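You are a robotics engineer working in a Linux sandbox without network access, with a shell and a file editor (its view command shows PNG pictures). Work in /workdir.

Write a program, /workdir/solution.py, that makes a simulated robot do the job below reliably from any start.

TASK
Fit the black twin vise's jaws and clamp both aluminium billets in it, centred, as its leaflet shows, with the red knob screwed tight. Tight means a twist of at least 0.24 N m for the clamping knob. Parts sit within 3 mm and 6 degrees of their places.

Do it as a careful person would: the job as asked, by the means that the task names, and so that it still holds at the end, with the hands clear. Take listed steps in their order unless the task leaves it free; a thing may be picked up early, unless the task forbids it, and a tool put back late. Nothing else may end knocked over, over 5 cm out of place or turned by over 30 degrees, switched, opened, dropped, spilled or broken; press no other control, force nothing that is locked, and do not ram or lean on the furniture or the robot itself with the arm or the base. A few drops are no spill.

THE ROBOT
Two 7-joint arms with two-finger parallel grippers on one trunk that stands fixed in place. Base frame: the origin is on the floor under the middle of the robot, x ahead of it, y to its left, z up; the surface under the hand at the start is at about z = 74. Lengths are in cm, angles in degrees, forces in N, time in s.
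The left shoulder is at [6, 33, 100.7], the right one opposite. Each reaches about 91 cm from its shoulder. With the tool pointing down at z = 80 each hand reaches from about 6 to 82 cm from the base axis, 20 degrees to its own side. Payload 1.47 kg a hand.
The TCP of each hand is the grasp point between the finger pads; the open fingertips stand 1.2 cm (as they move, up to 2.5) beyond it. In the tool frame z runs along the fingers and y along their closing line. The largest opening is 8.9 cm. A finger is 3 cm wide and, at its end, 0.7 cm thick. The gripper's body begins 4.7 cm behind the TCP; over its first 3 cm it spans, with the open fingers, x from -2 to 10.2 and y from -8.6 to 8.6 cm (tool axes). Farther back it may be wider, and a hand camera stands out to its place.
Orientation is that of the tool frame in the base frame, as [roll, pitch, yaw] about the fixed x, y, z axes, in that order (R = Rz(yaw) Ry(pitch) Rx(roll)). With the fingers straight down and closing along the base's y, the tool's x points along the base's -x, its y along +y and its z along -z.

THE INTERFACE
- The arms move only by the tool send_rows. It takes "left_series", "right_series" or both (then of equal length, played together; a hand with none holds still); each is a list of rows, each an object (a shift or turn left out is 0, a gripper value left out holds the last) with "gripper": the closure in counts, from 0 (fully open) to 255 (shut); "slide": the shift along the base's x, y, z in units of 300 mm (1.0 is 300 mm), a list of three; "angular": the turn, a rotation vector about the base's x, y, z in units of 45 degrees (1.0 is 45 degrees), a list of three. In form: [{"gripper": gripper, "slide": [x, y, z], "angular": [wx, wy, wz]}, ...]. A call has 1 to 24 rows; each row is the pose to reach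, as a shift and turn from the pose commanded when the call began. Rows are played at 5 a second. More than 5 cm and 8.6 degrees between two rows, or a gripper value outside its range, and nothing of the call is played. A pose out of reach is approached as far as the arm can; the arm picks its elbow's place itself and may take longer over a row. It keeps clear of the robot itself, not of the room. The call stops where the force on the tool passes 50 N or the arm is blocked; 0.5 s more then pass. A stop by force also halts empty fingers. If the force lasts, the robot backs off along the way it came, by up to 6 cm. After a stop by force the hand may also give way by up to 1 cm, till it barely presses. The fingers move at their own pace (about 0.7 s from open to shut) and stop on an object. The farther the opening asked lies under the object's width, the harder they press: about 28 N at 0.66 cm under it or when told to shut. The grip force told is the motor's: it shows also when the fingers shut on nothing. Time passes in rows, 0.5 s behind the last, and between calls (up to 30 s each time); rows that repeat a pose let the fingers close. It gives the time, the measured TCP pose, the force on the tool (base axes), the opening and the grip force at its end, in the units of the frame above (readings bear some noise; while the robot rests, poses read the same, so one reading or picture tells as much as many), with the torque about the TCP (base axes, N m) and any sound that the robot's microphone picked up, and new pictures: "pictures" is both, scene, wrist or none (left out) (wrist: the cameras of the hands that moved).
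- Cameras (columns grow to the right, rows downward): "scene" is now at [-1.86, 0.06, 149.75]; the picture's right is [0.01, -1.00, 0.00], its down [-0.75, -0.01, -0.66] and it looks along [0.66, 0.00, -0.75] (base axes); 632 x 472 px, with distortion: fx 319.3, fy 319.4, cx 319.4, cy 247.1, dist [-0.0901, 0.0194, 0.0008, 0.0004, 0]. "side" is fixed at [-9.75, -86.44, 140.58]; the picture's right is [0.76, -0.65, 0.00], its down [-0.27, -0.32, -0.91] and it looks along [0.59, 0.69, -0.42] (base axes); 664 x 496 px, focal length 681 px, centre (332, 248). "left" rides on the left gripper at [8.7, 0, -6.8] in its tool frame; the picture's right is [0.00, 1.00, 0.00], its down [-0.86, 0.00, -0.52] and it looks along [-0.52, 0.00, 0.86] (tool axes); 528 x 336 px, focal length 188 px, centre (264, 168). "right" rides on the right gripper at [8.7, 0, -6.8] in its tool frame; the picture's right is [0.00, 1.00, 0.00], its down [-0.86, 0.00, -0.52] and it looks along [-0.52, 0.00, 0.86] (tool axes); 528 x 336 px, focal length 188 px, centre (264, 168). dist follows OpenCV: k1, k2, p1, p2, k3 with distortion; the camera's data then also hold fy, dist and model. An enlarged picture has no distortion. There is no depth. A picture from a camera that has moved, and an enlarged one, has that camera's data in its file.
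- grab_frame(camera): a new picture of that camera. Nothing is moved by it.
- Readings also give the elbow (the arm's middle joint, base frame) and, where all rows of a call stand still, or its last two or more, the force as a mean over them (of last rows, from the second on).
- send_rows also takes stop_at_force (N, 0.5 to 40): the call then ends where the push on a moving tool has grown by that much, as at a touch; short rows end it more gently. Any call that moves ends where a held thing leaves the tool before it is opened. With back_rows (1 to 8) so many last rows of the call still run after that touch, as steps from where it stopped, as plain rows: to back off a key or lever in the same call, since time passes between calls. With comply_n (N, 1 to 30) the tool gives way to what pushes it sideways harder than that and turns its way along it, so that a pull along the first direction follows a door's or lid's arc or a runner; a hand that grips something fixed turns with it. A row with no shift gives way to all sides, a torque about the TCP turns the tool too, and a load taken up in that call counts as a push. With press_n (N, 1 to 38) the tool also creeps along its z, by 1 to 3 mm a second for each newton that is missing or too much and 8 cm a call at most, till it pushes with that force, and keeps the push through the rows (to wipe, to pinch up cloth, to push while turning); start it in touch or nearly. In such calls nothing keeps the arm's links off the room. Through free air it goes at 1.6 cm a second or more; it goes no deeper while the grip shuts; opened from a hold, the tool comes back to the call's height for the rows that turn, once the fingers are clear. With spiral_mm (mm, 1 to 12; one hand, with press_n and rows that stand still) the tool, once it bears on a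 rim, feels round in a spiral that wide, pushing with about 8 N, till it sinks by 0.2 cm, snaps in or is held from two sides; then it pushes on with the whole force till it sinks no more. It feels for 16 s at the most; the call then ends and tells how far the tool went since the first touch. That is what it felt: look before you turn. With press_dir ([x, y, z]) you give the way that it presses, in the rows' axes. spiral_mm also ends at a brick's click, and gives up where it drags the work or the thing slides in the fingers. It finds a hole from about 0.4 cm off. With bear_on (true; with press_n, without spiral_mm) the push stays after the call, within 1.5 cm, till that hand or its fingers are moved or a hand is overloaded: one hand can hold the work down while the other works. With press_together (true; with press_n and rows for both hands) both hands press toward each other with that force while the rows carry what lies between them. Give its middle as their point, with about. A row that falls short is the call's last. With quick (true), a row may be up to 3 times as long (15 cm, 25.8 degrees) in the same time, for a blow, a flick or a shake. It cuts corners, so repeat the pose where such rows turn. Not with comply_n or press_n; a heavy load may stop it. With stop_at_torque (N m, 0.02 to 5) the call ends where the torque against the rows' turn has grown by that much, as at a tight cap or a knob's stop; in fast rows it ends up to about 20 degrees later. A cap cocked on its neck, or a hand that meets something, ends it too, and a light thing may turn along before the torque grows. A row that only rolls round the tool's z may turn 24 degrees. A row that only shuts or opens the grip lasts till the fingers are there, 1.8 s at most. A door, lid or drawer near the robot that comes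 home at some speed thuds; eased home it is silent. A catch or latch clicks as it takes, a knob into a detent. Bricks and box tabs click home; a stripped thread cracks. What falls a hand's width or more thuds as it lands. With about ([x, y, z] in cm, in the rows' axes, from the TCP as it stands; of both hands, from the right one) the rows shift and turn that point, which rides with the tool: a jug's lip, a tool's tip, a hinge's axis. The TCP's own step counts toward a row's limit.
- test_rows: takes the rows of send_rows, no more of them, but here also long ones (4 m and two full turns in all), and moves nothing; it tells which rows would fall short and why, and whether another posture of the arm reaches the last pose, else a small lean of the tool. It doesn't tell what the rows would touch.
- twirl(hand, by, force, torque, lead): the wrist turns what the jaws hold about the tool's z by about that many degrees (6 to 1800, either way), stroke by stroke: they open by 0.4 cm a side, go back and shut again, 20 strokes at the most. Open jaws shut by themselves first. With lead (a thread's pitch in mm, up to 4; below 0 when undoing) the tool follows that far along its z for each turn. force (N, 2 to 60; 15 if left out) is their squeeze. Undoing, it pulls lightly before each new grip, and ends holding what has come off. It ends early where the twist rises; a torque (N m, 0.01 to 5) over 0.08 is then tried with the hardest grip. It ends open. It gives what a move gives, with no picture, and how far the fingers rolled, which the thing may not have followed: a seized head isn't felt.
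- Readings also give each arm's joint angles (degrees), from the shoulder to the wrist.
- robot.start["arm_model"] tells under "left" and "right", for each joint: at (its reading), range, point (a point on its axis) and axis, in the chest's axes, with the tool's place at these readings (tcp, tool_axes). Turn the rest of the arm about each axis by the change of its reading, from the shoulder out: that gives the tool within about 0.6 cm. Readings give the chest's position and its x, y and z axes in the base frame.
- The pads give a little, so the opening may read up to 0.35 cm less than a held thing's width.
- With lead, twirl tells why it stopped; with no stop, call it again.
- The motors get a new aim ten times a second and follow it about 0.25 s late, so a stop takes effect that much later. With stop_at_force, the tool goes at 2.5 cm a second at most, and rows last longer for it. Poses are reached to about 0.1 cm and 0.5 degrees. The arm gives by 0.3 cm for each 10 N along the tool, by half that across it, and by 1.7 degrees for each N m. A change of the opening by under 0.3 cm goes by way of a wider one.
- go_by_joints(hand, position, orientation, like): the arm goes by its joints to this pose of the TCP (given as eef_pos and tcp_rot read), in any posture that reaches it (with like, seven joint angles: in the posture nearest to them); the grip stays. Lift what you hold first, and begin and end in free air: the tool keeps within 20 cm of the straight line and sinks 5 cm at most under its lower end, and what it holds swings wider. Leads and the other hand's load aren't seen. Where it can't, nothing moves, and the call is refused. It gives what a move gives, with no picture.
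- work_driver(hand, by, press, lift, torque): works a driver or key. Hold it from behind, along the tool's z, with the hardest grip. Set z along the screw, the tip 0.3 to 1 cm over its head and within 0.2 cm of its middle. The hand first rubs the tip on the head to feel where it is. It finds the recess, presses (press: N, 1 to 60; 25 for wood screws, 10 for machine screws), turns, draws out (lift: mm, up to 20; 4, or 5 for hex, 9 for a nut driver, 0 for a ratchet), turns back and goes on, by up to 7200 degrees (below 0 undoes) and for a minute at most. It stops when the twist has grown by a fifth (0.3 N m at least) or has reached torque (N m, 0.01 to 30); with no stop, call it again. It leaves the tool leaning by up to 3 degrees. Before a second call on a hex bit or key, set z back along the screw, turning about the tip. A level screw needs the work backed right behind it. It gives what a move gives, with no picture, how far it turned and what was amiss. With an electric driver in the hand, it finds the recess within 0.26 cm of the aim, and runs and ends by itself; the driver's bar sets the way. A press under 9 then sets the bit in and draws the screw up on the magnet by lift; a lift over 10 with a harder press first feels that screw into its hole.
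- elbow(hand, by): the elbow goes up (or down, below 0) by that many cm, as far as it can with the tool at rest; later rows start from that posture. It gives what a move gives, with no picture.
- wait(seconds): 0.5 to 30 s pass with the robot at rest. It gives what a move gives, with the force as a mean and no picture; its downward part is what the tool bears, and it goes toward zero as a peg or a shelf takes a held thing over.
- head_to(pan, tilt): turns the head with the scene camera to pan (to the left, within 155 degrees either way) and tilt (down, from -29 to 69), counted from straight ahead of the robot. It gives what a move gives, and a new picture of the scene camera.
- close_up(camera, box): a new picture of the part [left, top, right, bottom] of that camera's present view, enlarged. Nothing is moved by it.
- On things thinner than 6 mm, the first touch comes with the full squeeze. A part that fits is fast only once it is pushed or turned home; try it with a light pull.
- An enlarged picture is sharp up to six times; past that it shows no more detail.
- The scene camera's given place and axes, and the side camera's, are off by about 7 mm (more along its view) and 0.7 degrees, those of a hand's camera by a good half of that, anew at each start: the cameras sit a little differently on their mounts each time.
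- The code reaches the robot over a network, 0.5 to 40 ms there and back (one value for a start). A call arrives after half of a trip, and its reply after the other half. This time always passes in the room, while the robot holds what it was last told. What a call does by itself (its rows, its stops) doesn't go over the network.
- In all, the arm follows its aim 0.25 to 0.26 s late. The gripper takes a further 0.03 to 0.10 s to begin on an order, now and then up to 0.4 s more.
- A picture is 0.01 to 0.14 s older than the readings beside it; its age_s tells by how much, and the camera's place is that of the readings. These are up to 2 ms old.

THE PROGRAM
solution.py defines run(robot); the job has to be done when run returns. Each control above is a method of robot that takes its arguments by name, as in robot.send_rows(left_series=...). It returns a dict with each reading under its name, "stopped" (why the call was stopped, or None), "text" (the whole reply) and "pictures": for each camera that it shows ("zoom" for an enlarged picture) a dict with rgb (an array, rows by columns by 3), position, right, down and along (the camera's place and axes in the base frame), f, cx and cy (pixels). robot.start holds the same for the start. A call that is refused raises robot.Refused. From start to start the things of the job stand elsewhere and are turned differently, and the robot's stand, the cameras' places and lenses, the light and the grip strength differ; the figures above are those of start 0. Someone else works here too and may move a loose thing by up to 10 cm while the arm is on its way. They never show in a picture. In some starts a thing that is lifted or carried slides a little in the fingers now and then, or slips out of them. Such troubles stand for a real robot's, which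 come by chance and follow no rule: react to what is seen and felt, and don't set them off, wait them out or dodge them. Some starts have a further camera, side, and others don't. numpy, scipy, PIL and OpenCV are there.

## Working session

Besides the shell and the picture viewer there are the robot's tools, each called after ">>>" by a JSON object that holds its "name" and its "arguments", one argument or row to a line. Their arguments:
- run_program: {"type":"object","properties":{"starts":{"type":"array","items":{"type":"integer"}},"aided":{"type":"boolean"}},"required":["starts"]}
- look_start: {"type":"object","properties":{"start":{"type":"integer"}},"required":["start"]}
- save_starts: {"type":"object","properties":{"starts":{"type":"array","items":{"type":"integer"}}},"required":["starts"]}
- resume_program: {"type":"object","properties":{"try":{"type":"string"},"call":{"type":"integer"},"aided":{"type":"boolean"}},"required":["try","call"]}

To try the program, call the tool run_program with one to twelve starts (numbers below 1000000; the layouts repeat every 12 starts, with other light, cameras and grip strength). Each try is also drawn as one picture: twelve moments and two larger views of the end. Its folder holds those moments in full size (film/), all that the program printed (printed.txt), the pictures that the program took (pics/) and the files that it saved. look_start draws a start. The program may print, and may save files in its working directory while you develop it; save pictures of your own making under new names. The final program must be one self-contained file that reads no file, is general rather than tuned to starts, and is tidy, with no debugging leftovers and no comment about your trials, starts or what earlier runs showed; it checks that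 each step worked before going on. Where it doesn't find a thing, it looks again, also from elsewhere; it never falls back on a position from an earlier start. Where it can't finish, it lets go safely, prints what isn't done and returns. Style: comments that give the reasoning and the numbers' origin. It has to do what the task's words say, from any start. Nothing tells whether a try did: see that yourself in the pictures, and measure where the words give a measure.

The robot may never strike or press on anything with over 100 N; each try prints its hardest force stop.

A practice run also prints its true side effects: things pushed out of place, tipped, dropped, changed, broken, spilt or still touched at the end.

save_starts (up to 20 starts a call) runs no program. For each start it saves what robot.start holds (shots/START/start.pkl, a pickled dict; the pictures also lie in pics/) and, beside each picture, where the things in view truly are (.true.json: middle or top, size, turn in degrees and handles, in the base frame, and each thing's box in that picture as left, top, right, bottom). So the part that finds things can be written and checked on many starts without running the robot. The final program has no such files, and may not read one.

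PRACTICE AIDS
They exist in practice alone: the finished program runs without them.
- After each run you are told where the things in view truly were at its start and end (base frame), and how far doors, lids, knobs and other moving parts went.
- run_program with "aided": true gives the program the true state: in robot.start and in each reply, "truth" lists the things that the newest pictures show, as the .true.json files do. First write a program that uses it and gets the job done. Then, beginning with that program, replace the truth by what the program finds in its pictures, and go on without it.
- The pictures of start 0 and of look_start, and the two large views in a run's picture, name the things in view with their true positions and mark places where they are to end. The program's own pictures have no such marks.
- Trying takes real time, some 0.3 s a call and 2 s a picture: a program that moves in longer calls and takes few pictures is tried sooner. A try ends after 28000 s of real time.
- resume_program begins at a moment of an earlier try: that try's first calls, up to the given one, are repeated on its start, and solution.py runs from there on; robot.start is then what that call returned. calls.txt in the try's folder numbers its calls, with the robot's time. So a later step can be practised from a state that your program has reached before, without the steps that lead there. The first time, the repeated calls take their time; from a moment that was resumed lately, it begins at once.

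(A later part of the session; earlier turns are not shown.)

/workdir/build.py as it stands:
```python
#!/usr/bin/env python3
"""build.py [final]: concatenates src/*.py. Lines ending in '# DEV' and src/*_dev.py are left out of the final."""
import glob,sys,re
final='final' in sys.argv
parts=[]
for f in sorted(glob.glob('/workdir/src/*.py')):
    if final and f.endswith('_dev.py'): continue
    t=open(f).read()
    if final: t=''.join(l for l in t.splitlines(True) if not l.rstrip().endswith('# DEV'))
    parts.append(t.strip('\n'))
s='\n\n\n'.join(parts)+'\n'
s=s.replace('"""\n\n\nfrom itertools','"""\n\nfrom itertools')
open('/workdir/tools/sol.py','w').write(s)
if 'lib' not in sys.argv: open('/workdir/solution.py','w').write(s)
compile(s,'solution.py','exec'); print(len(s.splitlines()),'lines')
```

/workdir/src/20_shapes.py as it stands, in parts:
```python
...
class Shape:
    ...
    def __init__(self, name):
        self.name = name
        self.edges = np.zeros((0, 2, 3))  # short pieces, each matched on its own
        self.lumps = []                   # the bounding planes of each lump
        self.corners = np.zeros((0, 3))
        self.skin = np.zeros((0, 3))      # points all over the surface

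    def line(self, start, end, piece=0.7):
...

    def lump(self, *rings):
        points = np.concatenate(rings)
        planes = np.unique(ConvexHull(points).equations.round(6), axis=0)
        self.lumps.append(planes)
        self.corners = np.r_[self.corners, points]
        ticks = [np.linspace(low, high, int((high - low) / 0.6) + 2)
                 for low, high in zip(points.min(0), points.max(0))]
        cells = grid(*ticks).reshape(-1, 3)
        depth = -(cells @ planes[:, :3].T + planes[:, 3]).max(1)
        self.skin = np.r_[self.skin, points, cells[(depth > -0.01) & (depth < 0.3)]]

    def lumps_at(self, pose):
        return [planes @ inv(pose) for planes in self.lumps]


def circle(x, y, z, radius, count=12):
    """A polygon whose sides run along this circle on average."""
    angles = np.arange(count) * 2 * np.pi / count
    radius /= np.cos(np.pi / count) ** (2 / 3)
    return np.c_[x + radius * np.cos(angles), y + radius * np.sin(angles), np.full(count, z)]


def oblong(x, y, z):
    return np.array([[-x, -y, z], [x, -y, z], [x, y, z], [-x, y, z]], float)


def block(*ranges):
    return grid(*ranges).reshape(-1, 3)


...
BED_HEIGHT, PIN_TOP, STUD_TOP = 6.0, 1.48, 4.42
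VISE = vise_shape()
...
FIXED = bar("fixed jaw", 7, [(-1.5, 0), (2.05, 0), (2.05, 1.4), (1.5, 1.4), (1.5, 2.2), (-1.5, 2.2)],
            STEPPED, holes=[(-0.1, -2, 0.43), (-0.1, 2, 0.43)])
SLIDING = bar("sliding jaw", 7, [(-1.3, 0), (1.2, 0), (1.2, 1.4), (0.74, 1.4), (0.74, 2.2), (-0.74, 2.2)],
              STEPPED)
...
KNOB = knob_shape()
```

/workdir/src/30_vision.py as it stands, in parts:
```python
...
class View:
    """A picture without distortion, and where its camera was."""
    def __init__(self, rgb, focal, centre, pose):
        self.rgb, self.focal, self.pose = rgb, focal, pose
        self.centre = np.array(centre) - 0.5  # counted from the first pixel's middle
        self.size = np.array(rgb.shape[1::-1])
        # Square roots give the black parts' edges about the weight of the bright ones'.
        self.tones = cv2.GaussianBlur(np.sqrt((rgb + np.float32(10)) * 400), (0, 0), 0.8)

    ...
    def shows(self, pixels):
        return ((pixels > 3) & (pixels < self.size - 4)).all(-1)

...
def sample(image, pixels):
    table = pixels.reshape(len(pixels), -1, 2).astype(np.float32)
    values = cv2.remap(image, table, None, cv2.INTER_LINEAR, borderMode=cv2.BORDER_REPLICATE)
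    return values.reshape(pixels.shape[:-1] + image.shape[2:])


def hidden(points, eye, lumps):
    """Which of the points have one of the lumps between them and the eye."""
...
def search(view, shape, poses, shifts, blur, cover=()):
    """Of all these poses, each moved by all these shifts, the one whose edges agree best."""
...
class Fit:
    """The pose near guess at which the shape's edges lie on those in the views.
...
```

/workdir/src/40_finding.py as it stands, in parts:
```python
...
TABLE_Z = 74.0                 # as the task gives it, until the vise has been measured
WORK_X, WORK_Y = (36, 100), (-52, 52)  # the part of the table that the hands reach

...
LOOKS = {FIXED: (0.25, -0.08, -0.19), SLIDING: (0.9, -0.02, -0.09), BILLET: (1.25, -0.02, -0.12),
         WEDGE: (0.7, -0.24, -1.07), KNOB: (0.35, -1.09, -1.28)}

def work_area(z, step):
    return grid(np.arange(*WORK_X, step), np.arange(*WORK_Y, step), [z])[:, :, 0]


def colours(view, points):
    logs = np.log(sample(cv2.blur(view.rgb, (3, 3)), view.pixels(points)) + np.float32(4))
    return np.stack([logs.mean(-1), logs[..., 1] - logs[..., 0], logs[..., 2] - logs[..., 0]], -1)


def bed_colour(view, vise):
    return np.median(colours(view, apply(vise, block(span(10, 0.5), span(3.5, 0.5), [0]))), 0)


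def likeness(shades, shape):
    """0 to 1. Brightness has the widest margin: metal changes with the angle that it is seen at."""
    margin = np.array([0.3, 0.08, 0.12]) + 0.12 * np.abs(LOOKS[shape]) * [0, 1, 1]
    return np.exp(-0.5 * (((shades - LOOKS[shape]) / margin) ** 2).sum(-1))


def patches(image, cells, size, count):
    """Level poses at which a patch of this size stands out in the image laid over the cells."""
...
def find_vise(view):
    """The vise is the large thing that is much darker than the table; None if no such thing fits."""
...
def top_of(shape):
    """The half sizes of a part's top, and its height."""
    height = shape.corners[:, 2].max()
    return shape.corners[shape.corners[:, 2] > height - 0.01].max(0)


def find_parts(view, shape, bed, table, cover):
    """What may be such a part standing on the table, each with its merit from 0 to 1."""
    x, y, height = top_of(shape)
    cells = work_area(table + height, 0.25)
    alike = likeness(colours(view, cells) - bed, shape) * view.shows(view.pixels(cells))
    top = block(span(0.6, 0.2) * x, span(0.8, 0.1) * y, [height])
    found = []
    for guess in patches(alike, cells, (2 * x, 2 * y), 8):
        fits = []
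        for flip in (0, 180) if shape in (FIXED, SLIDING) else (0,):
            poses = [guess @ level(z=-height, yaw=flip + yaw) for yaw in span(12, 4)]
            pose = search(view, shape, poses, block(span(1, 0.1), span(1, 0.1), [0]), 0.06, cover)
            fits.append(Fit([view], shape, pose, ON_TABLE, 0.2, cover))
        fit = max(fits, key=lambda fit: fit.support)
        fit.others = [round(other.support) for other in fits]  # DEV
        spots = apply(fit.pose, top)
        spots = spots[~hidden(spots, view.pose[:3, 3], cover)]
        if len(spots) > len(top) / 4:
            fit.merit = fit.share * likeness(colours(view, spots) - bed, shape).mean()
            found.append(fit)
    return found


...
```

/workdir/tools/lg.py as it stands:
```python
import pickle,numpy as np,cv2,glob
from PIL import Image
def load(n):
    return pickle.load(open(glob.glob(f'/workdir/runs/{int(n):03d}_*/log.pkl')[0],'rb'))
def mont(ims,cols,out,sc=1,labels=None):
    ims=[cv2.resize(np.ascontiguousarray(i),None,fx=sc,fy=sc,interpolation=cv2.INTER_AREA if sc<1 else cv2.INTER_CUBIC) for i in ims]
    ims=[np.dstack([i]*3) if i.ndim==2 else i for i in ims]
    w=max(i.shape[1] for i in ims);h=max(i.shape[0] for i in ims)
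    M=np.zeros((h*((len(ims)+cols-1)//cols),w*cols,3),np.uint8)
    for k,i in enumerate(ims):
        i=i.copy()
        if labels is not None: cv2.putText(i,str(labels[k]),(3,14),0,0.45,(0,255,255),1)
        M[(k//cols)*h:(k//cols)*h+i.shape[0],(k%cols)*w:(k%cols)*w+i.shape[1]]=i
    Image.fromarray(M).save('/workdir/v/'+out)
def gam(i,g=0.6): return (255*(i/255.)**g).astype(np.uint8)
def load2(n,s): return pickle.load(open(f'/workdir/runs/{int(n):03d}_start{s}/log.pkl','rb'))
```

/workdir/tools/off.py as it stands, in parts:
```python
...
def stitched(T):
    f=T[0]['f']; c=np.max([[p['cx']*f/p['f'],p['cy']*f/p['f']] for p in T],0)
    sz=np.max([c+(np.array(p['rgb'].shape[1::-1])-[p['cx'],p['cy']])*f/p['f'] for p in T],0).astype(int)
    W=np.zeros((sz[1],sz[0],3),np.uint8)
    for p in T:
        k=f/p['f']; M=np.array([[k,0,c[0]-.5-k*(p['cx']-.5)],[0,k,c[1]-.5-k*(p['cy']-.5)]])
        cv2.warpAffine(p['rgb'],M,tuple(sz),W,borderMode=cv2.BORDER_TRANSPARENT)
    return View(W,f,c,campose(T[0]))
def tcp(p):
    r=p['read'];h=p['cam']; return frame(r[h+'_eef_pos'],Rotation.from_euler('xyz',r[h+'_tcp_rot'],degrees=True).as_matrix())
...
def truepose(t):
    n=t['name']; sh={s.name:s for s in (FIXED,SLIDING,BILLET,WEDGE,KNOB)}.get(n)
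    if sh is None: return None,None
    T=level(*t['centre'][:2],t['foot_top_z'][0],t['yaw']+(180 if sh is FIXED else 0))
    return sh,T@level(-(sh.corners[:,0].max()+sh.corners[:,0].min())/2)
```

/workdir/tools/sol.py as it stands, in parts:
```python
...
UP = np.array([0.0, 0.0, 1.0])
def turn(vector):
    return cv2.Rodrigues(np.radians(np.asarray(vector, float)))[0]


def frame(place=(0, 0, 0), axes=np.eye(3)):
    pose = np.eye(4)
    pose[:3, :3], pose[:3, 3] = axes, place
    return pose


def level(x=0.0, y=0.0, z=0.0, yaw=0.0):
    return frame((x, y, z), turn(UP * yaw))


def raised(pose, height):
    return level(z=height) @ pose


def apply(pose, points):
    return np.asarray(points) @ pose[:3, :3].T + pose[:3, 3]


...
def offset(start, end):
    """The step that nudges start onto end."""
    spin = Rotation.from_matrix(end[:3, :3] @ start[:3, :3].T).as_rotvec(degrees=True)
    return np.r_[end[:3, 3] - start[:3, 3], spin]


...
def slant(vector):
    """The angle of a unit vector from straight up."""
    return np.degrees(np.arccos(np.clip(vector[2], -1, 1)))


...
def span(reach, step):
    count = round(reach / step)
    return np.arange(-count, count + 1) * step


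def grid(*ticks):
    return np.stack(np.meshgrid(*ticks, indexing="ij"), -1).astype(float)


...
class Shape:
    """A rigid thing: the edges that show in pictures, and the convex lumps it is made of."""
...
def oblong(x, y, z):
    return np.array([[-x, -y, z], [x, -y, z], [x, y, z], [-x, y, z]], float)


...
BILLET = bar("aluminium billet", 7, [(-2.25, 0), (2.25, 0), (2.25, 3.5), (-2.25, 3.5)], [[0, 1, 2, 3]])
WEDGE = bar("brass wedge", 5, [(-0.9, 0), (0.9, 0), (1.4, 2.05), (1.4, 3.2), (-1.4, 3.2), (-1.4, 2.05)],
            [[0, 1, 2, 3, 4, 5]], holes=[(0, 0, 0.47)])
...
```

View /workdir/v/a.png

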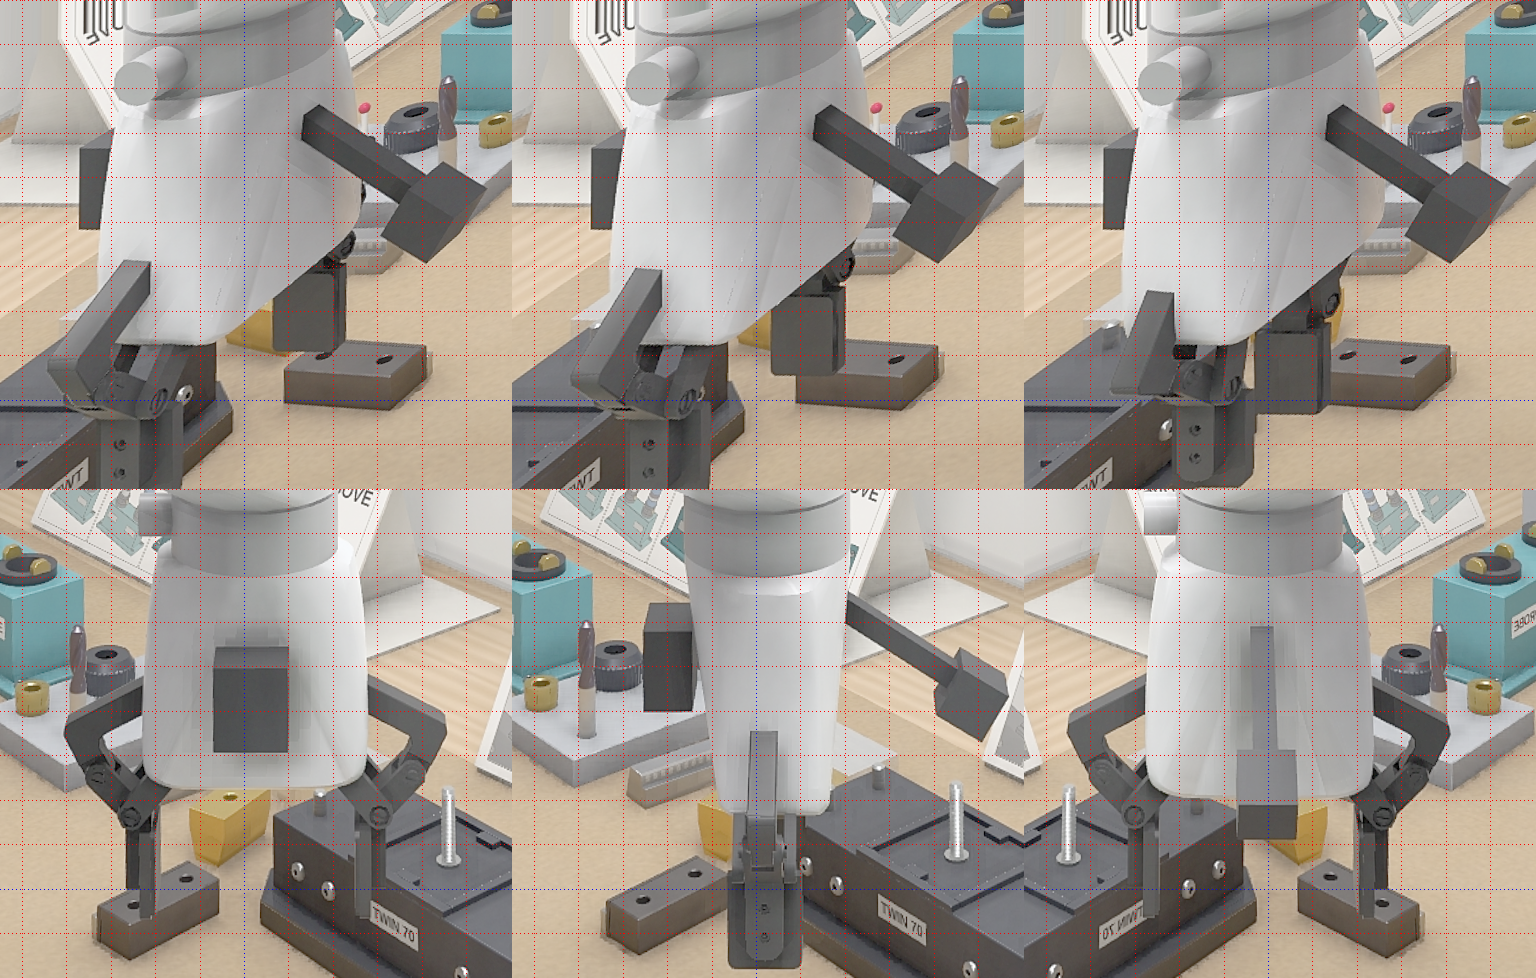

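```bash
cd /workdir/src && python3 - <<'EOF'
p='/workdir/src/20_shapes.py'; s=open(p).read()
a=s.index("    def lump(self"); b=s.index("    def lumps_at")
s=s[:a]+'''    def lump(self, *rings):
        self.hulls.append(ConvexHull(np.concatenate(rings)))
        self.lumps.append(np.unique(self.hulls[-1].equations.round(6), axis=0))
        self.corners = np.r_[self.corners, self.hulls[-1].points]

'''+s[b:]
s=s.replace('''        self.lumps = []                   # the bounding planes of each lump
        self.corners = np.zeros((0, 3))
        self.skin = np.zeros((0, 3))      # points all over the surface
''','''        self.hulls, self.lumps = [], []   # a lump is kept as its bounding planes
        self.corners = np.zeros((0, 3))
''')
s=s.replace('''        return [planes @ inv(pose) for planes in self.lumps]
''','''        return [planes @ inv(pose) for planes in self.lumps]

    def skin(self, spacing):
        """Points all over the surface."""
        points = [self.corners]
        for hull in self.hulls:
            for a, b, c in hull.points[hull.simplices]:
                ticks = np.linspace(0, 1, int(2 * max(norm(b - a), norm(c - a)) / spacing) + 2)
                shares = grid(ticks, ticks).reshape(-1, 2)
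                points.append(a + shares[shares.sum(1) < 1.0001] @ [b - a, c - a])
        points = np.concatenate(points)
        return points[np.unique((points / spacing).round(), axis=0, return_index=True)[1]]
''')
open(p,'w').write(s)

p='/workdir/src/40_finding.py'; s=open(p).read()
a=s.index("def find_parts")
s=s[:a]+'''def stand_fit(view, shape, guess, doubt, bed, cover):
    """Fits a part that stands within doubt (cm) of the guess, a jaw either way round."""
    fits = []
    for flip in (0, 180) if shape in (FIXED, SLIDING) else (0,):
        poses = [guess @ level(yaw=flip + yaw) for yaw in span(12, 4)]
        pose = search(view, shape, poses, block(span(doubt, 0.1), span(doubt, 0.1), [0]), 0.06, cover)
        fits.append(Fit([view], shape, pose, ON_TABLE, 0.2, cover))

    def evidence(fit):
        # A far ledge and a near foot can line up alike; both jaws' ledges are of the sliding jaw's steel.
        ledge = apply(fit.pose, block([shape.corners[:, 0].max() - 0.15], span(3, 0.3), [1.4]))
        return fit.support * (1 + 0.3 * likeness(colours(view, ledge) - bed, SLIDING, 1.0).mean())

    best = max(fits, key=evidence)
    best.others = [round(evidence(fit)) for fit in fits]  # DEV
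    return best


def find_parts(view, shape, bed, table, cover):
    """What may be such a part standing on the table, each with its merit from 0 to 1."""
    x, y, height = top_of(shape)
    cells = work_area(table + height, 0.25)
    alike = likeness(colours(view, cells) - bed, shape) * view.shows(view.pixels(cells))
    top = block(span(0.6, 0.2) * x, span(0.8, 0.1) * y, [height])
    found = []
    for guess in patches(alike, cells, (2 * x, 2 * y), 8):
        fit = stand_fit(view, shape, raised(guess, -height), 1.0, bed, cover)
        spots = apply(fit.pose, top)
        spots = spots[~hidden(spots, view.pose[:3, 3], cover)]
        if len(spots) > len(top) / 4:
            fit.merit = fit.share * likeness(colours(view, spots) - bed, shape).mean()
            found.append(fit)
    return found
'''
s=s.replace("def likeness(shades, shape):","def likeness(shades, shape, shine=0.3):").replace("np.array([0.3, 0.08, 0.12])","np.array([shine, 0.08, 0.12])")
s=s.replace('''

def work_area''','''
ON_TABLE = (1, 1, 0.03, 0.2, 0.2, 15)  # how a standing part's pose may differ from a guess


def work_area''',1)
open(p,'w').write(s)
EOF
cat > 50_relief.py <<'EOF'
# ---------------------------------------------------------------------------
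# What is in the way: the height of everything on the table
# ---------------------------------------------------------------------------

CLUTTER_STEP = 0.5


def table_hues(view, bed, table):
    """The hues, beside the bed's, that cover a twentieth or more of the table near the robot."""
    cells = work_area(table, CLUTTER_STEP)
    near = view.shows(view.pixels(cells)) & (cells[..., 0] < np.mean(WORK_X))
    hues, found = (colours(view, cells) - bed)[near][:, 1:], []
    rest = hues
    while len(rest):
        tree = cKDTree(rest)
        counts = tree.query_ball_point(rest[::20], 0.05, return_length=True)
        if counts.max() < len(hues) / 20:
            break
        found.append(np.median(rest[tree.query_ball_point(rest[::20][counts.argmax()], 0.05)], 0))
        rest = rest[norm(rest - found[-1], axis=1) > 0.12]
    return found


def bare_table(view, bed, hues):
    """Where the picture shows bare table, lit or shaded."""
    shades = log_colours(cv2.blur(view.rgb, (3, 3))) - bed
    bare = np.zeros(shades.shape[:2], bool)
    for hue in hues:
        bare |= (norm(shades[..., 1:] - hue, axis=-1) < 0.15) & (shades[..., 0] > -0.1)
    return cv2.morphologyEx(bare.astype(np.float32), cv2.MORPH_OPEN, np.ones((3, 3)))


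def carve(views, masks, table):
    """How high things may stand on the table: no higher than where some view looks past them at it."""
    cells = work_area(table, CLUTTER_STEP)
    heights, taken = np.zeros(cells.shape[:2], np.float32), np.ones(cells.shape[:2], bool)
    for height in np.arange(0.5, 27):  # the leaflet, the tallest thing, is 27 cm high
        for view, mask in zip(views, masks):
            pixels = view.pixels(cells[taken] + UP * height)
            spots = np.clip(pixels.round(), 0, view.size - 1).astype(int)
            taken[taken] = ~(view.shows(pixels) & (mask[spots[:, 1], spots[:, 0]] > 0))
        heights[taken] = height + 1
    return heights


class Relief:
    """A height map of the clutter and of things with known shapes, given as (shape, pose)."""

    STEP = 0.1
    CORNER = np.array([WORK_X[0], WORK_Y[0]]) - (CLUTTER_STEP - STEP) / 2

    def __init__(self, table, clutter, things):
        fine = round(CLUTTER_STEP / self.STEP)
        self.heights = (table + np.kron(clutter, np.ones((fine, fine)))).astype(np.float32)
        self.grown = {}
        for shape, pose in things:
            for hull, planes in zip(shape.hulls, shape.lumps_at(pose)):
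                self.stamp(apply(pose, hull.points), planes)

    def cells(self, points):
        return tuple(np.clip((points[..., k] - float(self.CORNER[k])) / self.STEP + 0.5, 0,
                             self.heights.shape[k] - 1).astype(np.int32) for k in (0, 1))

    def stamp(self, corners, planes):
        rows, columns = (np.arange(ticks.min(), ticks.max() + 1) for ticks in self.cells(corners))
        places = self.CORNER + self.STEP * grid(rows, columns)
        rise = np.where(np.abs(planes[:, 2]) < 1e-6, 1e-6, planes[:, 2])
        cuts = -(places @ planes[:, :2].T + planes[:, 3]) / rise
        top, bottom = cuts[..., rise > 0].min(-1), cuts[..., rise < 0].max(-1)
        patch = np.ix_(rows, columns)
        self.heights[patch] = np.where(top > bottom, np.maximum(top, self.heights[patch]), self.heights[patch])

    def lack(self, points, margin):
        """How far each set of points is under the top of something within margin of it."""
        if margin not in self.grown:
            disc = norm(grid(*[span(margin, self.STEP)] * 2), axis=-1) < margin + self.STEP / 2
            self.grown[margin] = cv2.dilate(self.heights, disc.astype(np.uint8))
        return (self.grown[margin][self.cells(points)] - points[..., 2]).max(-1)

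    def room(self, points, table):
        """The distance from each point to the nearest thing on the table."""
        bare = (self.heights < table + 0.2).astype(np.uint8)
        return self.STEP * cv2.distanceTransform(bare, cv2.DIST_L2, 5)[self.cells(points)]
EOF
python3 - <<'EOF'
p='/workdir/src/40_finding.py'; s=open(p).read()
a=s.index("def colours"); b=s.index("def bed_colour")
s=s[:a]+'''def log_colours(rgb):
    logs = np.log(rgb + np.float32(4))
    return np.stack([logs.mean(-1), logs[..., 1] - logs[..., 0], logs[..., 2] - logs[..., 0]], -1)


def colours(view, points):
    return log_colours(sample(view.smooth, view.pixels(points)))


'''+s[b:]
open(p,'w').write(s)
p='/workdir/src/30_vision.py'; s=open(p).read()
s=s.replace("        # Square roots","        self.smooth = cv2.blur(rgb, (3, 3))\n        # Square roots")
open(p,'w').write(s)
p='/workdir/src/50_relief.py'; s=open(p).read()
s=s.replace("cv2.blur(view.rgb, (3, 3))","view.smooth")
open(p,'w').write(s)
EOF
cd /workdir && python3 build.py lib && cat > tools/t14.py <<'EOF'
from off import *
import time,pickle
V0=level(68,-3,80,90)
MOUNT=frame((8.65,0,-6.78),turn((0,-31.15,0))@turn((0,0,90)))
ims=[];out={}
for s in range(12):
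    L=load2(7,s); v=stitched([p for p in L if p['tag']=='tile'])
    F=find_vise(v)
    if F.pose[1,0]<0: F.pose=F.pose@level(yaw=180)
    v.pose=V0@inv(F.pose)@v.pose
    t0=time.time()
    bed=bed_colour(v,V0); hues=table_hues(v,bed,74)
    views=[v]; masks=[bare_table(v,bed,hues)]
    for h in('left','right'):
        P=[p for p in L if p['cam']==h and p['box'] is None]
        vs=[View(p['rgb'],p['f'],(p['cx'],p['cy']),tcp(p)@MOUNT) for p in P]
        b=np.median([bed_colour(w,V0) for w in vs[3:]],0)
        for w in vs:
            m=bare_table(w,b,hues); m[290:]=0; views.append(w); masks.append(m)
    H=carve(views,masks,74); out[s]=H
    print(s,np.array(hues).ravel(),'%.1f'%(time.time()-t0))
    ims.append(cv2.applyColorMap(np.clip(np.sqrt(H/28)*255,0,255).astype(np.uint8)[::-1,::-1],cv2.COLORMAP_TURBO)[...,::-1])
    if s==4: mont([np.where(m[...,None]>0,w.rgb//2+np.array([0,0,120],np.uint8),w.rgb) for w,m in list(zip(views,masks))[1:10]],3,'b.png',.8)
pickle.dump(out,open('carve.pkl','wb'))
mont(ims,4,'a.png',2)
EOF
cd tools && python3 t14.py
```

```text
575 lines
0 [-0.21 -0.59  0.28  0.05] 0.5
1 [-0.22 -0.6   0.28  0.05] 0.5
2 [-0.23 -0.61  0.27  0.04] 0.5
3 [-0.22 -0.6   0.28  0.05] 0.5
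4 [-0.21 -0.59  0.29  0.06] 0.5
5 [-0.23 -0.62  0.27  0.03] 0.5
6 [-0.23 -0.62  0.27  0.02] 0.4
7 [-0.24 -0.6   0.26  0.05] 0.4
8 [-0.23 -0.62  0.28  0.04] 0.5
9 [-0.23 -0.61  0.27  0.03] 0.5
10 [-0.23 -0.61  0.27  0.03] 0.5
11 [-0.23 -0.61  0.27  0.04] 0.5
```

View /workdir/v/a.png

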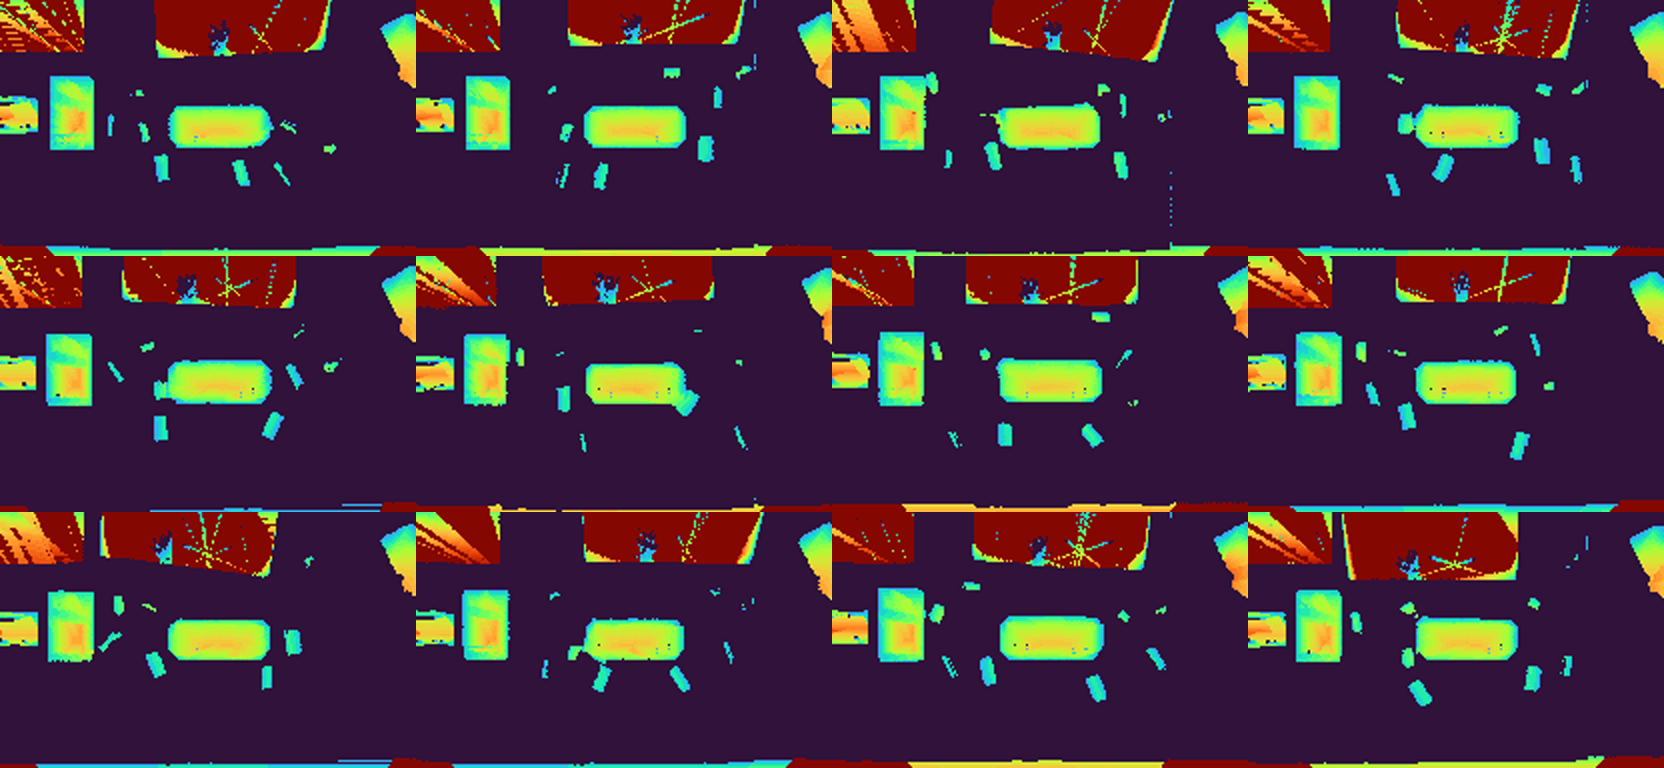

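```bash
cd /workdir/src && python3 - <<'EOF'
p='/workdir/src/40_finding.py'; s=open(p).read()
s=s.replace("(36, 100), (-52, 52)","(40, 100), (-52, 52)")
open(p,'w').write(s)
p='/workdir/src/50_relief.py'; s=open(p).read()
s=s.replace('''def carve(views, masks, table):
    """How high things may stand on the table: no higher than where some view looks past them at it."""
    cells = work_area(table, CLUTTER_STEP)
    heights, taken = np.zeros(cells.shape[:2], np.float32), np.ones(cells.shape[:2], bool)
''','''def carve_clutter(views, masks, table, known):
    """How high other things than the known may stand: up to where a view looks past them at the table."""
    cells = work_area(table, CLUTTER_STEP)
    heights = np.zeros(cells.shape[:2], np.float32)
    taken = Relief(table, heights, known).lack(cells[:, :, None], 0.9) < 0.1
''')
s=s.replace('''        heights[taken] = height + 1
    return heights
''','''        heights[taken] = height + 1
    # Specks are grain; gaps come from glints and print in the table's colour.
    return ndimage.grey_closing(heights * ndimage.binary_opening(heights > 0, np.ones((3, 3))), 9)
''')
s=s.replace('''        """The distance from each point to the nearest thing on the table."""
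        bare = (self.heights < table + 0.2).astype(np.uint8)
''','''        """The distance from each point to the nearest thing, or to the rim of the work area."""
        bare = np.pad(self.heights[1:-1, 1:-1] < table + 0.2, 1).astype(np.uint8)
''')
open(p,'w').write(s)
EOF
cat > 60_grasps.py <<'EOF'
# ---------------------------------------------------------------------------
# Choosing grasps
# ---------------------------------------------------------------------------

FULL_GAP = 8.9
SLACK = 0.9        # how much wider than a part the fingers come and go
PAD = (1.6, 4.0)   # half width and length
ARM_REACH = 63.8   # shoulder to wrist joint, 1 cm short of the stretched arm
CAMERA_MOUNT = frame((8.65, 0, -6.78), turn((0, -31.15, 0)) @ turn((0, 0, 90)))


def tip_length(gap):
    """How far the fingertips stand beyond the TCP: the fingers swing on links 5.5 cm long."""
    return np.sqrt(5.5 ** 2 - (gap / 2 - 0.9) ** 2) - 3.0


def hand_shape(gap, slack=0.0):
    """The room that the hand takes, in the tool frame, as it opens from gap by slack."""
    shape, tip, inner, outer = Shape("hand"), tip_length(gap), gap / 2, (gap + slack) / 2
    for side in (-1, 1):
        def layer(width, thickness, back):
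            return block((-width, width), (side * inner, side * (outer + thickness)), [tip - back])

        shape.lump(layer(PAD[0], 0.7, 0), layer(1.0, 1.4, 0.4), layer(PAD[0], 1.9, 4.0),
                   layer(PAD[0], 1.9, 5.5), layer(0.9, 3.3, 5.5), layer(0.9, 4.2, 7.5))
    shape.lump(oblong(2.6, 5.2, -4.7), oblong(3.6, 5.2, -9))
    shape.lump(block((7.5, 11.2), (-1.6, 1.6), (-9, -6.1)))    # camera
    shape.lump(block((-5.5, -3), (-1.8, 1.8), (-13, -8.8)))    # box on the back
    return shape


def arm_stretch(tools, shoulder):
    """For tool poses: the wrist joint's distance from the shoulder, and the last joint's angle.

    The wrist joint lies 24.7 cm behind the TCP and 7.6 cm beside the tool's axis (arm_model); the last
    joint reads 0 with the camera facing away from the shoulder.
    """
    x, y, z, place = (tools[..., :3, k] for k in range(4))
    out = place - 24.7 * z - shoulder
    ahead, aside, along = ((out * axis).sum(-1) for axis in (x, y, z))
    return np.hypot(along, np.hypot(ahead, aside) - 7.6), np.degrees(np.arctan2(aside, ahead))


class Grasps:
    """All ways to hold a shape: the tool's pose in the part's frame, the width held and a cost."""

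    # By the ends, both pads bear fully. Across, a ledge or a slope leaves them less.
    ACROSS = {FIXED: 1.5, SLIDING: 5.0, BILLET: 0.0, WEDGE: 0.5}

    def __init__(self, shape):
        self.shape, self.hands = shape, {}
        skin = shape.skin(0.2)
        middle = (shape.corners.max(0) + shape.corners.min(0)) / 2
        rows = []
        for yaw in range(0, 360, 90):
            closing = turn(UP * yaw)[:, 0]
            depths = skin @ closing
            width = round(np.ptp(depths), 1)
            faces = skin[depths > depths.max() - 0.25], skin[depths < depths.min() + 0.25]
            centre = np.r_[middle[:2], np.mean([face[:, 2].mean() for face in faces])]
            extra = self.ACROSS.get(shape, 0.0) * (yaw % 180 == 0)
            self.hands[width] = hand_shape(width, SLACK).skin(0.6).astype(np.float32)
            for lean in range(0, 360, 10):
                ahead = turn(closing * lean) @ -UP
                axes = np.c_[np.cross(closing, ahead), closing, ahead]
                local = [(face - centre) @ axes for face in faces]
                nearest = ((skin - centre) @ ahead).min()
                for aside, tip in product(span(1.5, 0.5), np.arange(-2, 2, 0.25)):
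                    # Skin points on the pads, at 0.04 square cm each.
                    area = 0.04 * min(((abs(face[:, 0] - aside) < PAD[0]) & (face[:, 2] < tip)
                                       & (face[:, 2] > tip - PAD[1])).sum() for face in local)
                    back = tip - tip_length(width)
                    if area > 2.5 and back - nearest < 3.8:  # the palm is 4.7 cm behind the TCP
                        cost = extra + 8 / area + abs(aside) + 2 * max(0.4 - tip, 0)
                        rows.append((frame(centre + axes @ (aside, 0, back), axes), width, cost))
        self.poses, self.widths, self.costs = map(np.array, zip(*rows))

    def at(self, pose, relief, shoulders):
        """What each grasp costs each hand more with the part at this pose; infinite if it cannot be."""
        tools = pose @ self.poses
        lean = slant(-tools[:, :3, 2].T)
        costs = []
        for shoulder in shoulders:
            stretch, roll = arm_stretch(raised(tools, 6), shoulder)
            cost = 0.5 * np.maximum(stretch - ARM_REACH + 1.5, 0) + np.maximum(abs(roll) - 120, 0) / 30
            costs.append(np.where((stretch < ARM_REACH) & (abs(roll) < 155) & (lean < 52), cost, np.inf))
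        # Leaning costs, and more so with the camera on the low side, where it sees little.
        common = (lean / 30) ** 2 + 2 * np.maximum(-tools[:, 2, 0], 0)
        for width, skin in self.hands.items():
            tried = np.flatnonzero((self.widths == width) & np.isfinite(costs).any(0))
            moves = tools[tried, :3].astype(np.float32)
            points = (moves[:, :, :3] @ skin.T + moves[:, :, 3:]).transpose(0, 2, 1)
            # Margins of one, three and six times the error in a measured place.
            for margin, above, price in ((0.15, 0.2, np.inf), (0.4, 0.3, 4.0), (0.9, 0.3, 1.0)):
                common[tried] += np.where(relief.lack(points, margin) > -above, price, 0)
        return costs + common
EOF
cat > /workdir/tools/t15.py <<'EOF'
from off import *
import time,pickle
t0=time.time(); G={sh:Grasps(sh) for sh in LOOKS}; print(time.time()-t0,[(len(g.poses),{w:len(k) for w,k in g.hands.items()}) for g in G.values()])
EOF
cd /workdir && python3 build.py lib && cd tools && python3 t15.py
```

```text
675 lines
2.2614126205444336 [(10056, {np.float64(3.6): 1754, np.float64(7.0): 1796}), (8722, {np.float64(2.5): 1756, np.float64(7.0): 1796}), (13552, {np.float64(4.5): 1836, np.float64(7.0): 1796}), (9563, {np.float64(2.8): 1784, np.float64(5.0): 1860}), (4564, {np.float64(3.5): 1742})]
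```

```bash
cd /workdir/src && python3 - <<'EOF'
p='/workdir/src/60_grasps.py'; s=open(p).read()
s=s.replace("for yaw in range(0, 360, 90):\n            closing","for yaw in range(0, SAME_AFTER[shape], 90):\n            closing")
s=s.replace("product(span(1.5, 0.5), np.arange","product(span(0 if shape is KNOB else 1.5, 0.5), np.arange")
s+='''

class Stop:
    """A place for a part, with what each grasp costs there in the best of the part's like poses."""

    def __init__(self, grasps, pose, relief, shoulders):
        self.pose = pose
        self.poses = [pose @ level(yaw=yaw) for yaw in range(0, 360, SAME_AFTER[grasps.shape])]
        costs = np.array([grasps.at(like, relief, shoulders) for like in self.poses])
        self.costs, self.choice = costs.min(0), costs.argmin(0)


class Leg:
    """The best way for one hand to bring a part from one stop to another."""

    def __init__(self, grasps, start, end):
        costs = grasps.costs + start.costs + end.costs
        best = self.hand, index = np.unravel_index(costs.argmin(), costs.shape)
        self.start, self.end = start.poses[start.choice[best]], end.poses[end.choice[best]]
        self.shape, self.grasp, self.width = grasps.shape, grasps.poses[index], grasps.widths[index]
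        self.cost = costs[best] + 0.08 * norm(offset(self.start, self.end)[:2])
'''
open(p,'w').write(s)
p='/workdir/src/20_shapes.py'; s=open(p).read()
s+='''SAME_AFTER = {FIXED: 360, SLIDING: 360, BILLET: 180, WEDGE: 180, KNOB: 15}  # degrees about z


class Seat:
    """A part's place in the vise, and how far above it the part meets its first guide."""

    def __init__(self, shape, pose, entry):
        self.shape, self.pose, self.entry = shape, pose, entry


def both_ends(shape, pose, entry):
    return [Seat(shape, level(yaw=yaw) @ pose, entry) for yaw in (0, 180)]


# The leaflet's steps. The sliding jaws go in near the stud, which leaves the billets the most room;
# the wedge then drives them outward.
STEPS = [both_ends(FIXED, level(x=-9.0), PIN_TOP),
         both_ends(SLIDING, level(x=2.05), 0.45),
         both_ends(BILLET, level(x=5.15, z=1.4), 0.8),
         [Seat(WEDGE, level(z=0.6), 4.3)],
         [Seat(KNOB, level(z=STUD_TOP - 0.1), 0.1)]]
'''
open(p,'w').write(s)
EOF
cat > /workdir/tools/t15.py <<'EOF'
from off import *
import time,pickle
G={sh:Grasps(sh) for sh in LOOKS}
V0=level(68,-3,80,90); CV=pickle.load(open('carve.pkl','rb'))
SH=[np.array([6,33,100.7]),np.array([6,-33,100.7])]
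for s in range(12):
    L=load2(7,s); parts=[truepose(t) for t in L[0]['truth']]; parts=[p for p in parts if p[0]]
    H=CV[s][8:]; cells=work_area(74,.5)
    H=H*(Relief(74,0*H,parts+[(VISE,V0)]).lack(cells[:,:,None],.9)<.1)
    H=ndimage.grey_closing(H*ndimage.binary_opening(H>0,np.ones((3,3))),9)
    placed=[(VISE,V0)]; o=[]; t0=time.time()
    for step in STEPS:
        seats=list(step)
        while seats:
            sh=seats[0].shape; g=G[sh]; opts=[]
            for i,p in enumerate(parts):
                if p[0] is not sh: continue
                R=Relief(74,H,placed+[q for q in parts if q is not p]); a=Stop(g,p[1],R,SH)
                for st in seats:
                    b=Stop(g,V0@st.pose,R,SH)
                    if sh is KNOB: b.costs[:,g.poses[:,2,2]>-.999]=np.inf
                    opts.append((Leg(g,a,b),i,st,(a.costs+g.costs).min()))
            l,i,st,pk=min(opts,key=lambda x:x[0].cost)
            tip=(l.grasp@[0,0,tip_length(l.width),1])
            o.append('%s %s w%.1f t%.0f z%.1f c%.1f(%.1f)'%(sh.name[:2],'LR'[l.hand],l.width,slant(-l.grasp[:3,2]),tip[2],l.cost,pk))
            seats.remove(st); parts.pop(i); placed.append((sh,V0@st.pose))
    print(s,' | '.join(o),'%.0fs'%(time.time()-t0))
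EOF
cd /workdir && python3 build.py lib && cd tools && python3 t15.py
```

```text
717 lines
0 fi L w7.0 t0 z0.3 c2.0(1.0) | fi R w7.0 t10 z0.6 c5.1(3.4) | sl R w7.0 t0 z0.8 c3.5(1.5) | sl L w7.0 t10 z1.1 c6.5(2.0) | al L w7.0 t10 z1.1 c2.3(0.9) | al R w4.5 t10 z2.0 c5.4(0.8) | br L w5.0 t20 z1.8 c6.7(1.1) | cl L w3.5 t0 z2.4 cinf(2.1) 3s
1 fi R w7.0 t0 z0.3 c1.8(1.0) | fi L w7.0 t0 z0.8 c2.6(1.6) | sl R w7.0 t0 z0.8 c3.6(1.5) | sl R w7.0 t0 z0.8 c4.2(1.5) | al L w7.0 t10 z1.1 c2.4(0.9) | al R w7.0 t20 z0.9 c3.6(1.8) | br L w5.0 t20 z1.8 c6.6(1.0) | cl L w3.5 t0 z2.4 cinf(2.6) 3s
2 fi L w7.0 t0 z0.3 c1.8(1.0) | fi R w7.0 t0 z0.3 c2.1(1.0) | sl R w7.0 t0 z0.8 c3.4(1.5) | sl L w7.0 t10 z1.1 c5.8(1.5) | al L w4.5 t10 z2.0 c5.4(0.8) | al R w7.0 t10 z2.2 c5.9(4.6) | br L w2.8 t0 z2.1 cinf(inf) | cl L w3.5 t0 z2.4 cinf(2.1) 3s
3 fi R w7.0 t0 z0.3 c2.0(1.0) | fi R w3.6 t10 z0.7 c5.6(3.4) | sl R w7.0 t0 z0.8 c4.0(1.5) | sl R w7.0 t0 z0.8 c5.1(1.5) | al R w7.0 t20 z0.9 c2.9(0.9) | al L w7.0 t10 z1.1 c3.0(1.3) | br L w5.0 t20 z1.8 c6.4(1.6) | cl L w3.5 t0 z2.4 cinf(2.2) 3s
4 fi R w7.0 t0 z0.3 c2.0(1.0) | fi L w7.0 t0 z0.3 c3.0(2.0) | sl L w7.0 t10 z1.1 c6.4(1.5) | sl R w7.0 t0 z1.3 c6.7(4.7) | al L w7.0 t10 z1.1 c2.2(0.9) | al R w7.0 t20 z1.3 c4.1(1.7) | br L w5.0 t10 z2.3 c7.3(1.6) | cl L w3.5 t0 z2.4 cinf(2.1) 3s
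5 fi R w7.0 t0 z0.3 c1.6(1.0) | fi L w7.0 t0 z1.1 c4.6(3.8) | sl R w7.0 t0 z0.8 c3.7(1.5) | sl R w7.0 t0 z0.8 c5.1(1.5) | al L w7.0 t10 z1.1 c2.1(0.9) | al R w7.0 t20 z0.9 c2.8(1.2) | br L w5.0 t20 z1.8 c9.2(1.2) | cl L w3.5 t0 z2.4 cinf(2.1) 3s
6 fi L w7.0 t0 z0.3 c2.1(1.0) | fi R w7.0 t0 z0.3 c2.1(1.0) | sl R w7.0 t0 z0.8 c3.3(1.5) | sl L w7.0 t10 z1.1 c6.4(1.5) | al L w7.0 t10 z1.2 c3.1(1.8) | al R w7.0 t30 z2.4 c11.3(9.0) | br L w5.0 t10 z2.3 c9.4(1.2) | cl L w3.5 t0 z2.4 cinf(2.1) 3s
7 fi L w7.0 t0 z0.3 c1.9(1.0) | fi R w7.0 t0 z0.3 c2.3(1.0) | sl L w7.0 t10 z1.1 c5.6(1.5) | sl L w2.5 t0 z0.3 cinf(10.6) | al R w7.0 t20 z1.6 c3.2(1.8) | al L w7.0 t10 z1.8 c5.3(1.3) | br L w5.0 t20 z1.8 c7.7(1.5) | cl L w3.5 t0 z2.4 cinf(2.1) 3s
8 fi L w7.0 t0 z0.3 c1.8(1.0) | fi R w7.0 t0 z0.6 c1.9(1.2) | sl R w7.0 t0 z0.8 c5.8(4.1) | sl L w7.0 t20 z1.1 c18.7(6.1) | al R w7.0 t10 z1.1 c2.4(0.9) | al L w7.0 t20 z2.0 c5.5(1.6) | br L w5.0 t20 z1.8 c7.7(1.6) | cl L w3.5 t0 z2.4 cinf(3.1) 3s
9 fi R w3.6 t0 z0.4 c5.0(3.4) | fi L w3.6 t0 z0.4 c5.8(3.4) | sl R w7.0 t0 z0.8 c3.8(1.5) | sl L w7.0 t10 z1.1 c5.5(1.5) | al L w7.0 t10 z1.1 c2.6(1.2) | al R w7.0 t20 z1.1 c4.1(2.3) | br R w5.0 t10 z2.3 c7.2(2.6) | cl L w3.5 t0 z2.4 cinf(2.2) 3s
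10 fi L w7.0 t0 z0.3 c1.9(1.0) | fi R w7.0 t0 z0.3 c2.1(1.0) | sl R w7.0 t0 z0.8 c4.0(1.5) | sl L w7.0 t10 z1.1 c6.1(1.5) | al R w7.0 t0 z1.3 c1.9(0.8) | al L w7.0 t20 z0.9 c3.1(1.2) | br L w5.0 t10 z2.2 c8.4(1.2) | cl L w3.5 t0 z2.4 cinf(2.1) 3s
11 fi R w7.0 t0 z0.3 c2.0(1.0) | fi L w7.0 t0 z0.8 c2.7(1.0) | sl R w7.0 t0 z0.8 c3.9(1.5) | sl L w7.0 t10 z1.3 c6.8(2.0) | al R w7.0 t10 z1.1 c2.1(0.9) | al L w4.5 t10 z2.0 c5.4(3.2) | br L w5.0 t20 z1.8 c6.5(1.1) | cl L w3.5 t0 z2.4 cinf(3.1) 3s
```

```bash
cd /workdir/src && python3 - <<'EOF'
p='/workdir/src/60_grasps.py'; s=open(p).read()
s=s.replace("def at(self, pose, relief, shoulders):","def at(self, pose, rise, relief, shoulders):")
s=s.replace("raised(tools, 6)","raised(tools, rise)")
a=s.index("class Stop"); b=s.index("class Leg")
s=s[:a]+'''class Stop:
    """A place for a part, which the hand reaches from rise above, and what each grasp costs there.

    Where a part is only picked up, the hand may also cant outward as though the part leant a little:
    each 5 degrees reach 2 cm farther, and the part squares itself between the pads.
    """

    def __init__(self, grasps, pose, rise, relief, shoulders, cants=()):
        self.pose = pose
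        likes = [(pose @ level(yaw=yaw), 0.0) for yaw in range(0, 360, SAME_AFTER[grasps.shape])]
        middle = apply(pose, grasps.shape.corners).mean(0)
        outward = min((middle - shoulder for shoulder in shoulders), key=norm) * [1, 1, 0]
        if norm(outward) > ARM_REACH + 5:
            axis = np.cross(outward, UP) / norm(outward)
            likes += [(frame(middle, turn(axis * cant)) @ frame(-middle) @ like, 0.08 * cant ** 2)
                      for like, _ in likes for cant in cants]
        self.poses = [like for like, _ in likes]
        costs = np.array([grasps.at(like, rise, relief, shoulders) + extra for like, extra in likes])
        self.costs, self.choice = costs.min(0), costs.argmin(0)


'''+s[b:]
open(p,'w').write(s)
EOF
cd /workdir && sed -i 's/Stop(g,p\[1\],R,SH)/Stop(g,p[1],6,R,SH,(4,8))/; s/Stop(g,V0@st.pose,R,SH)/Stop(g,V0@st.pose,st.entry+1,R,SH)/' tools/t15.py && python3 build.py lib && cd tools && python3 t15.py | cut -d'|' -f4,6-
```

```text
728 lines
 sl L w7.0 t0 z0.8 c5.1(2.0) | al R w4.5 t10 z2.0 c5.4(0.8) | br L w5.0 t20 z1.8 c6.7(1.1) | cl R w3.5 t0 z1.2 c4.5(2.1) 4s
 sl R w7.0 t0 z0.8 c3.8(1.5) | al R w7.0 t20 z0.9 c3.6(1.8) | br L w5.0 t20 z1.8 c6.6(1.0) | cl L w3.5 t0 z2.4 cinf(2.6) 3s
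 sl L w7.0 t0 z0.8 c4.6(1.5) | al R w7.0 t10 z2.2 c5.9(4.6) | br L w5.0 t10 z2.3 c11.2(5.5) | cl R w3.5 t0 z1.2 c4.5(2.1) 4s
 sl R w7.0 t0 z0.8 c4.2(1.5) | al L w7.0 t10 z1.1 c3.0(1.3) | br L w5.0 t20 z1.8 c6.4(1.6) | cl R w3.5 t0 z1.2 c5.3(2.2) 4s
 sl R w7.0 t0 z1.3 c6.7(4.7) | al R w7.0 t20 z1.3 c4.1(1.7) | br L w5.0 t10 z2.3 c7.2(1.6) | cl R w3.5 t0 z1.2 c4.5(2.1) 4s
 sl R w7.0 t0 z0.8 c4.2(1.5) | al R w7.0 t20 z0.9 c2.8(1.2) | br L w5.0 t20 z1.8 c9.2(1.2) | cl R w3.5 t0 z1.2 c4.4(2.1) 3s
 sl L w7.0 t0 z0.8 c4.8(1.5) | al R w7.0 t30 z2.4 c11.3(9.0) | br L w5.0 t10 z2.3 c9.3(1.2) | cl R w3.5 t0 z1.2 c4.0(2.1) 4s
 sl R w7.0 t0 z0.8 c5.2(3.8) | al L w7.0 t10 z1.8 c5.3(1.3) | br L w5.0 t20 z1.8 c7.7(1.5) | cl R w3.5 t0 z1.2 c3.9(2.1) 4s
 sl L w7.0 t20 z1.1 c18.7(6.1) | al L w7.0 t20 z2.0 c5.5(1.6) | br L w5.0 t20 z1.8 c7.7(1.6) | cl L w3.5 t0 z2.4 cinf(3.1) 3s
 sl L w7.0 t0 z0.8 c4.4(1.5) | al R w7.0 t20 z1.1 c4.1(2.3) | br R w5.0 t10 z2.3 c7.2(2.6) | cl R w3.5 t0 z1.2 c5.1(2.2) 4s
 sl L w7.0 t0 z0.8 c4.6(1.5) | al L w7.0 t20 z0.9 c3.1(1.2) | br L w5.0 t10 z2.2 c8.4(1.2) | cl R w3.5 t0 z1.2 c4.5(2.1) 3s
 sl L w7.0 t0 z0.8 c5.1(2.0) | al L w7.0 t0 z1.3 c4.3(3.2) | br L w5.0 t20 z1.8 c6.5(1.1) | cl L w3.5 t0 z2.4 cinf(3.1) 4s
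```

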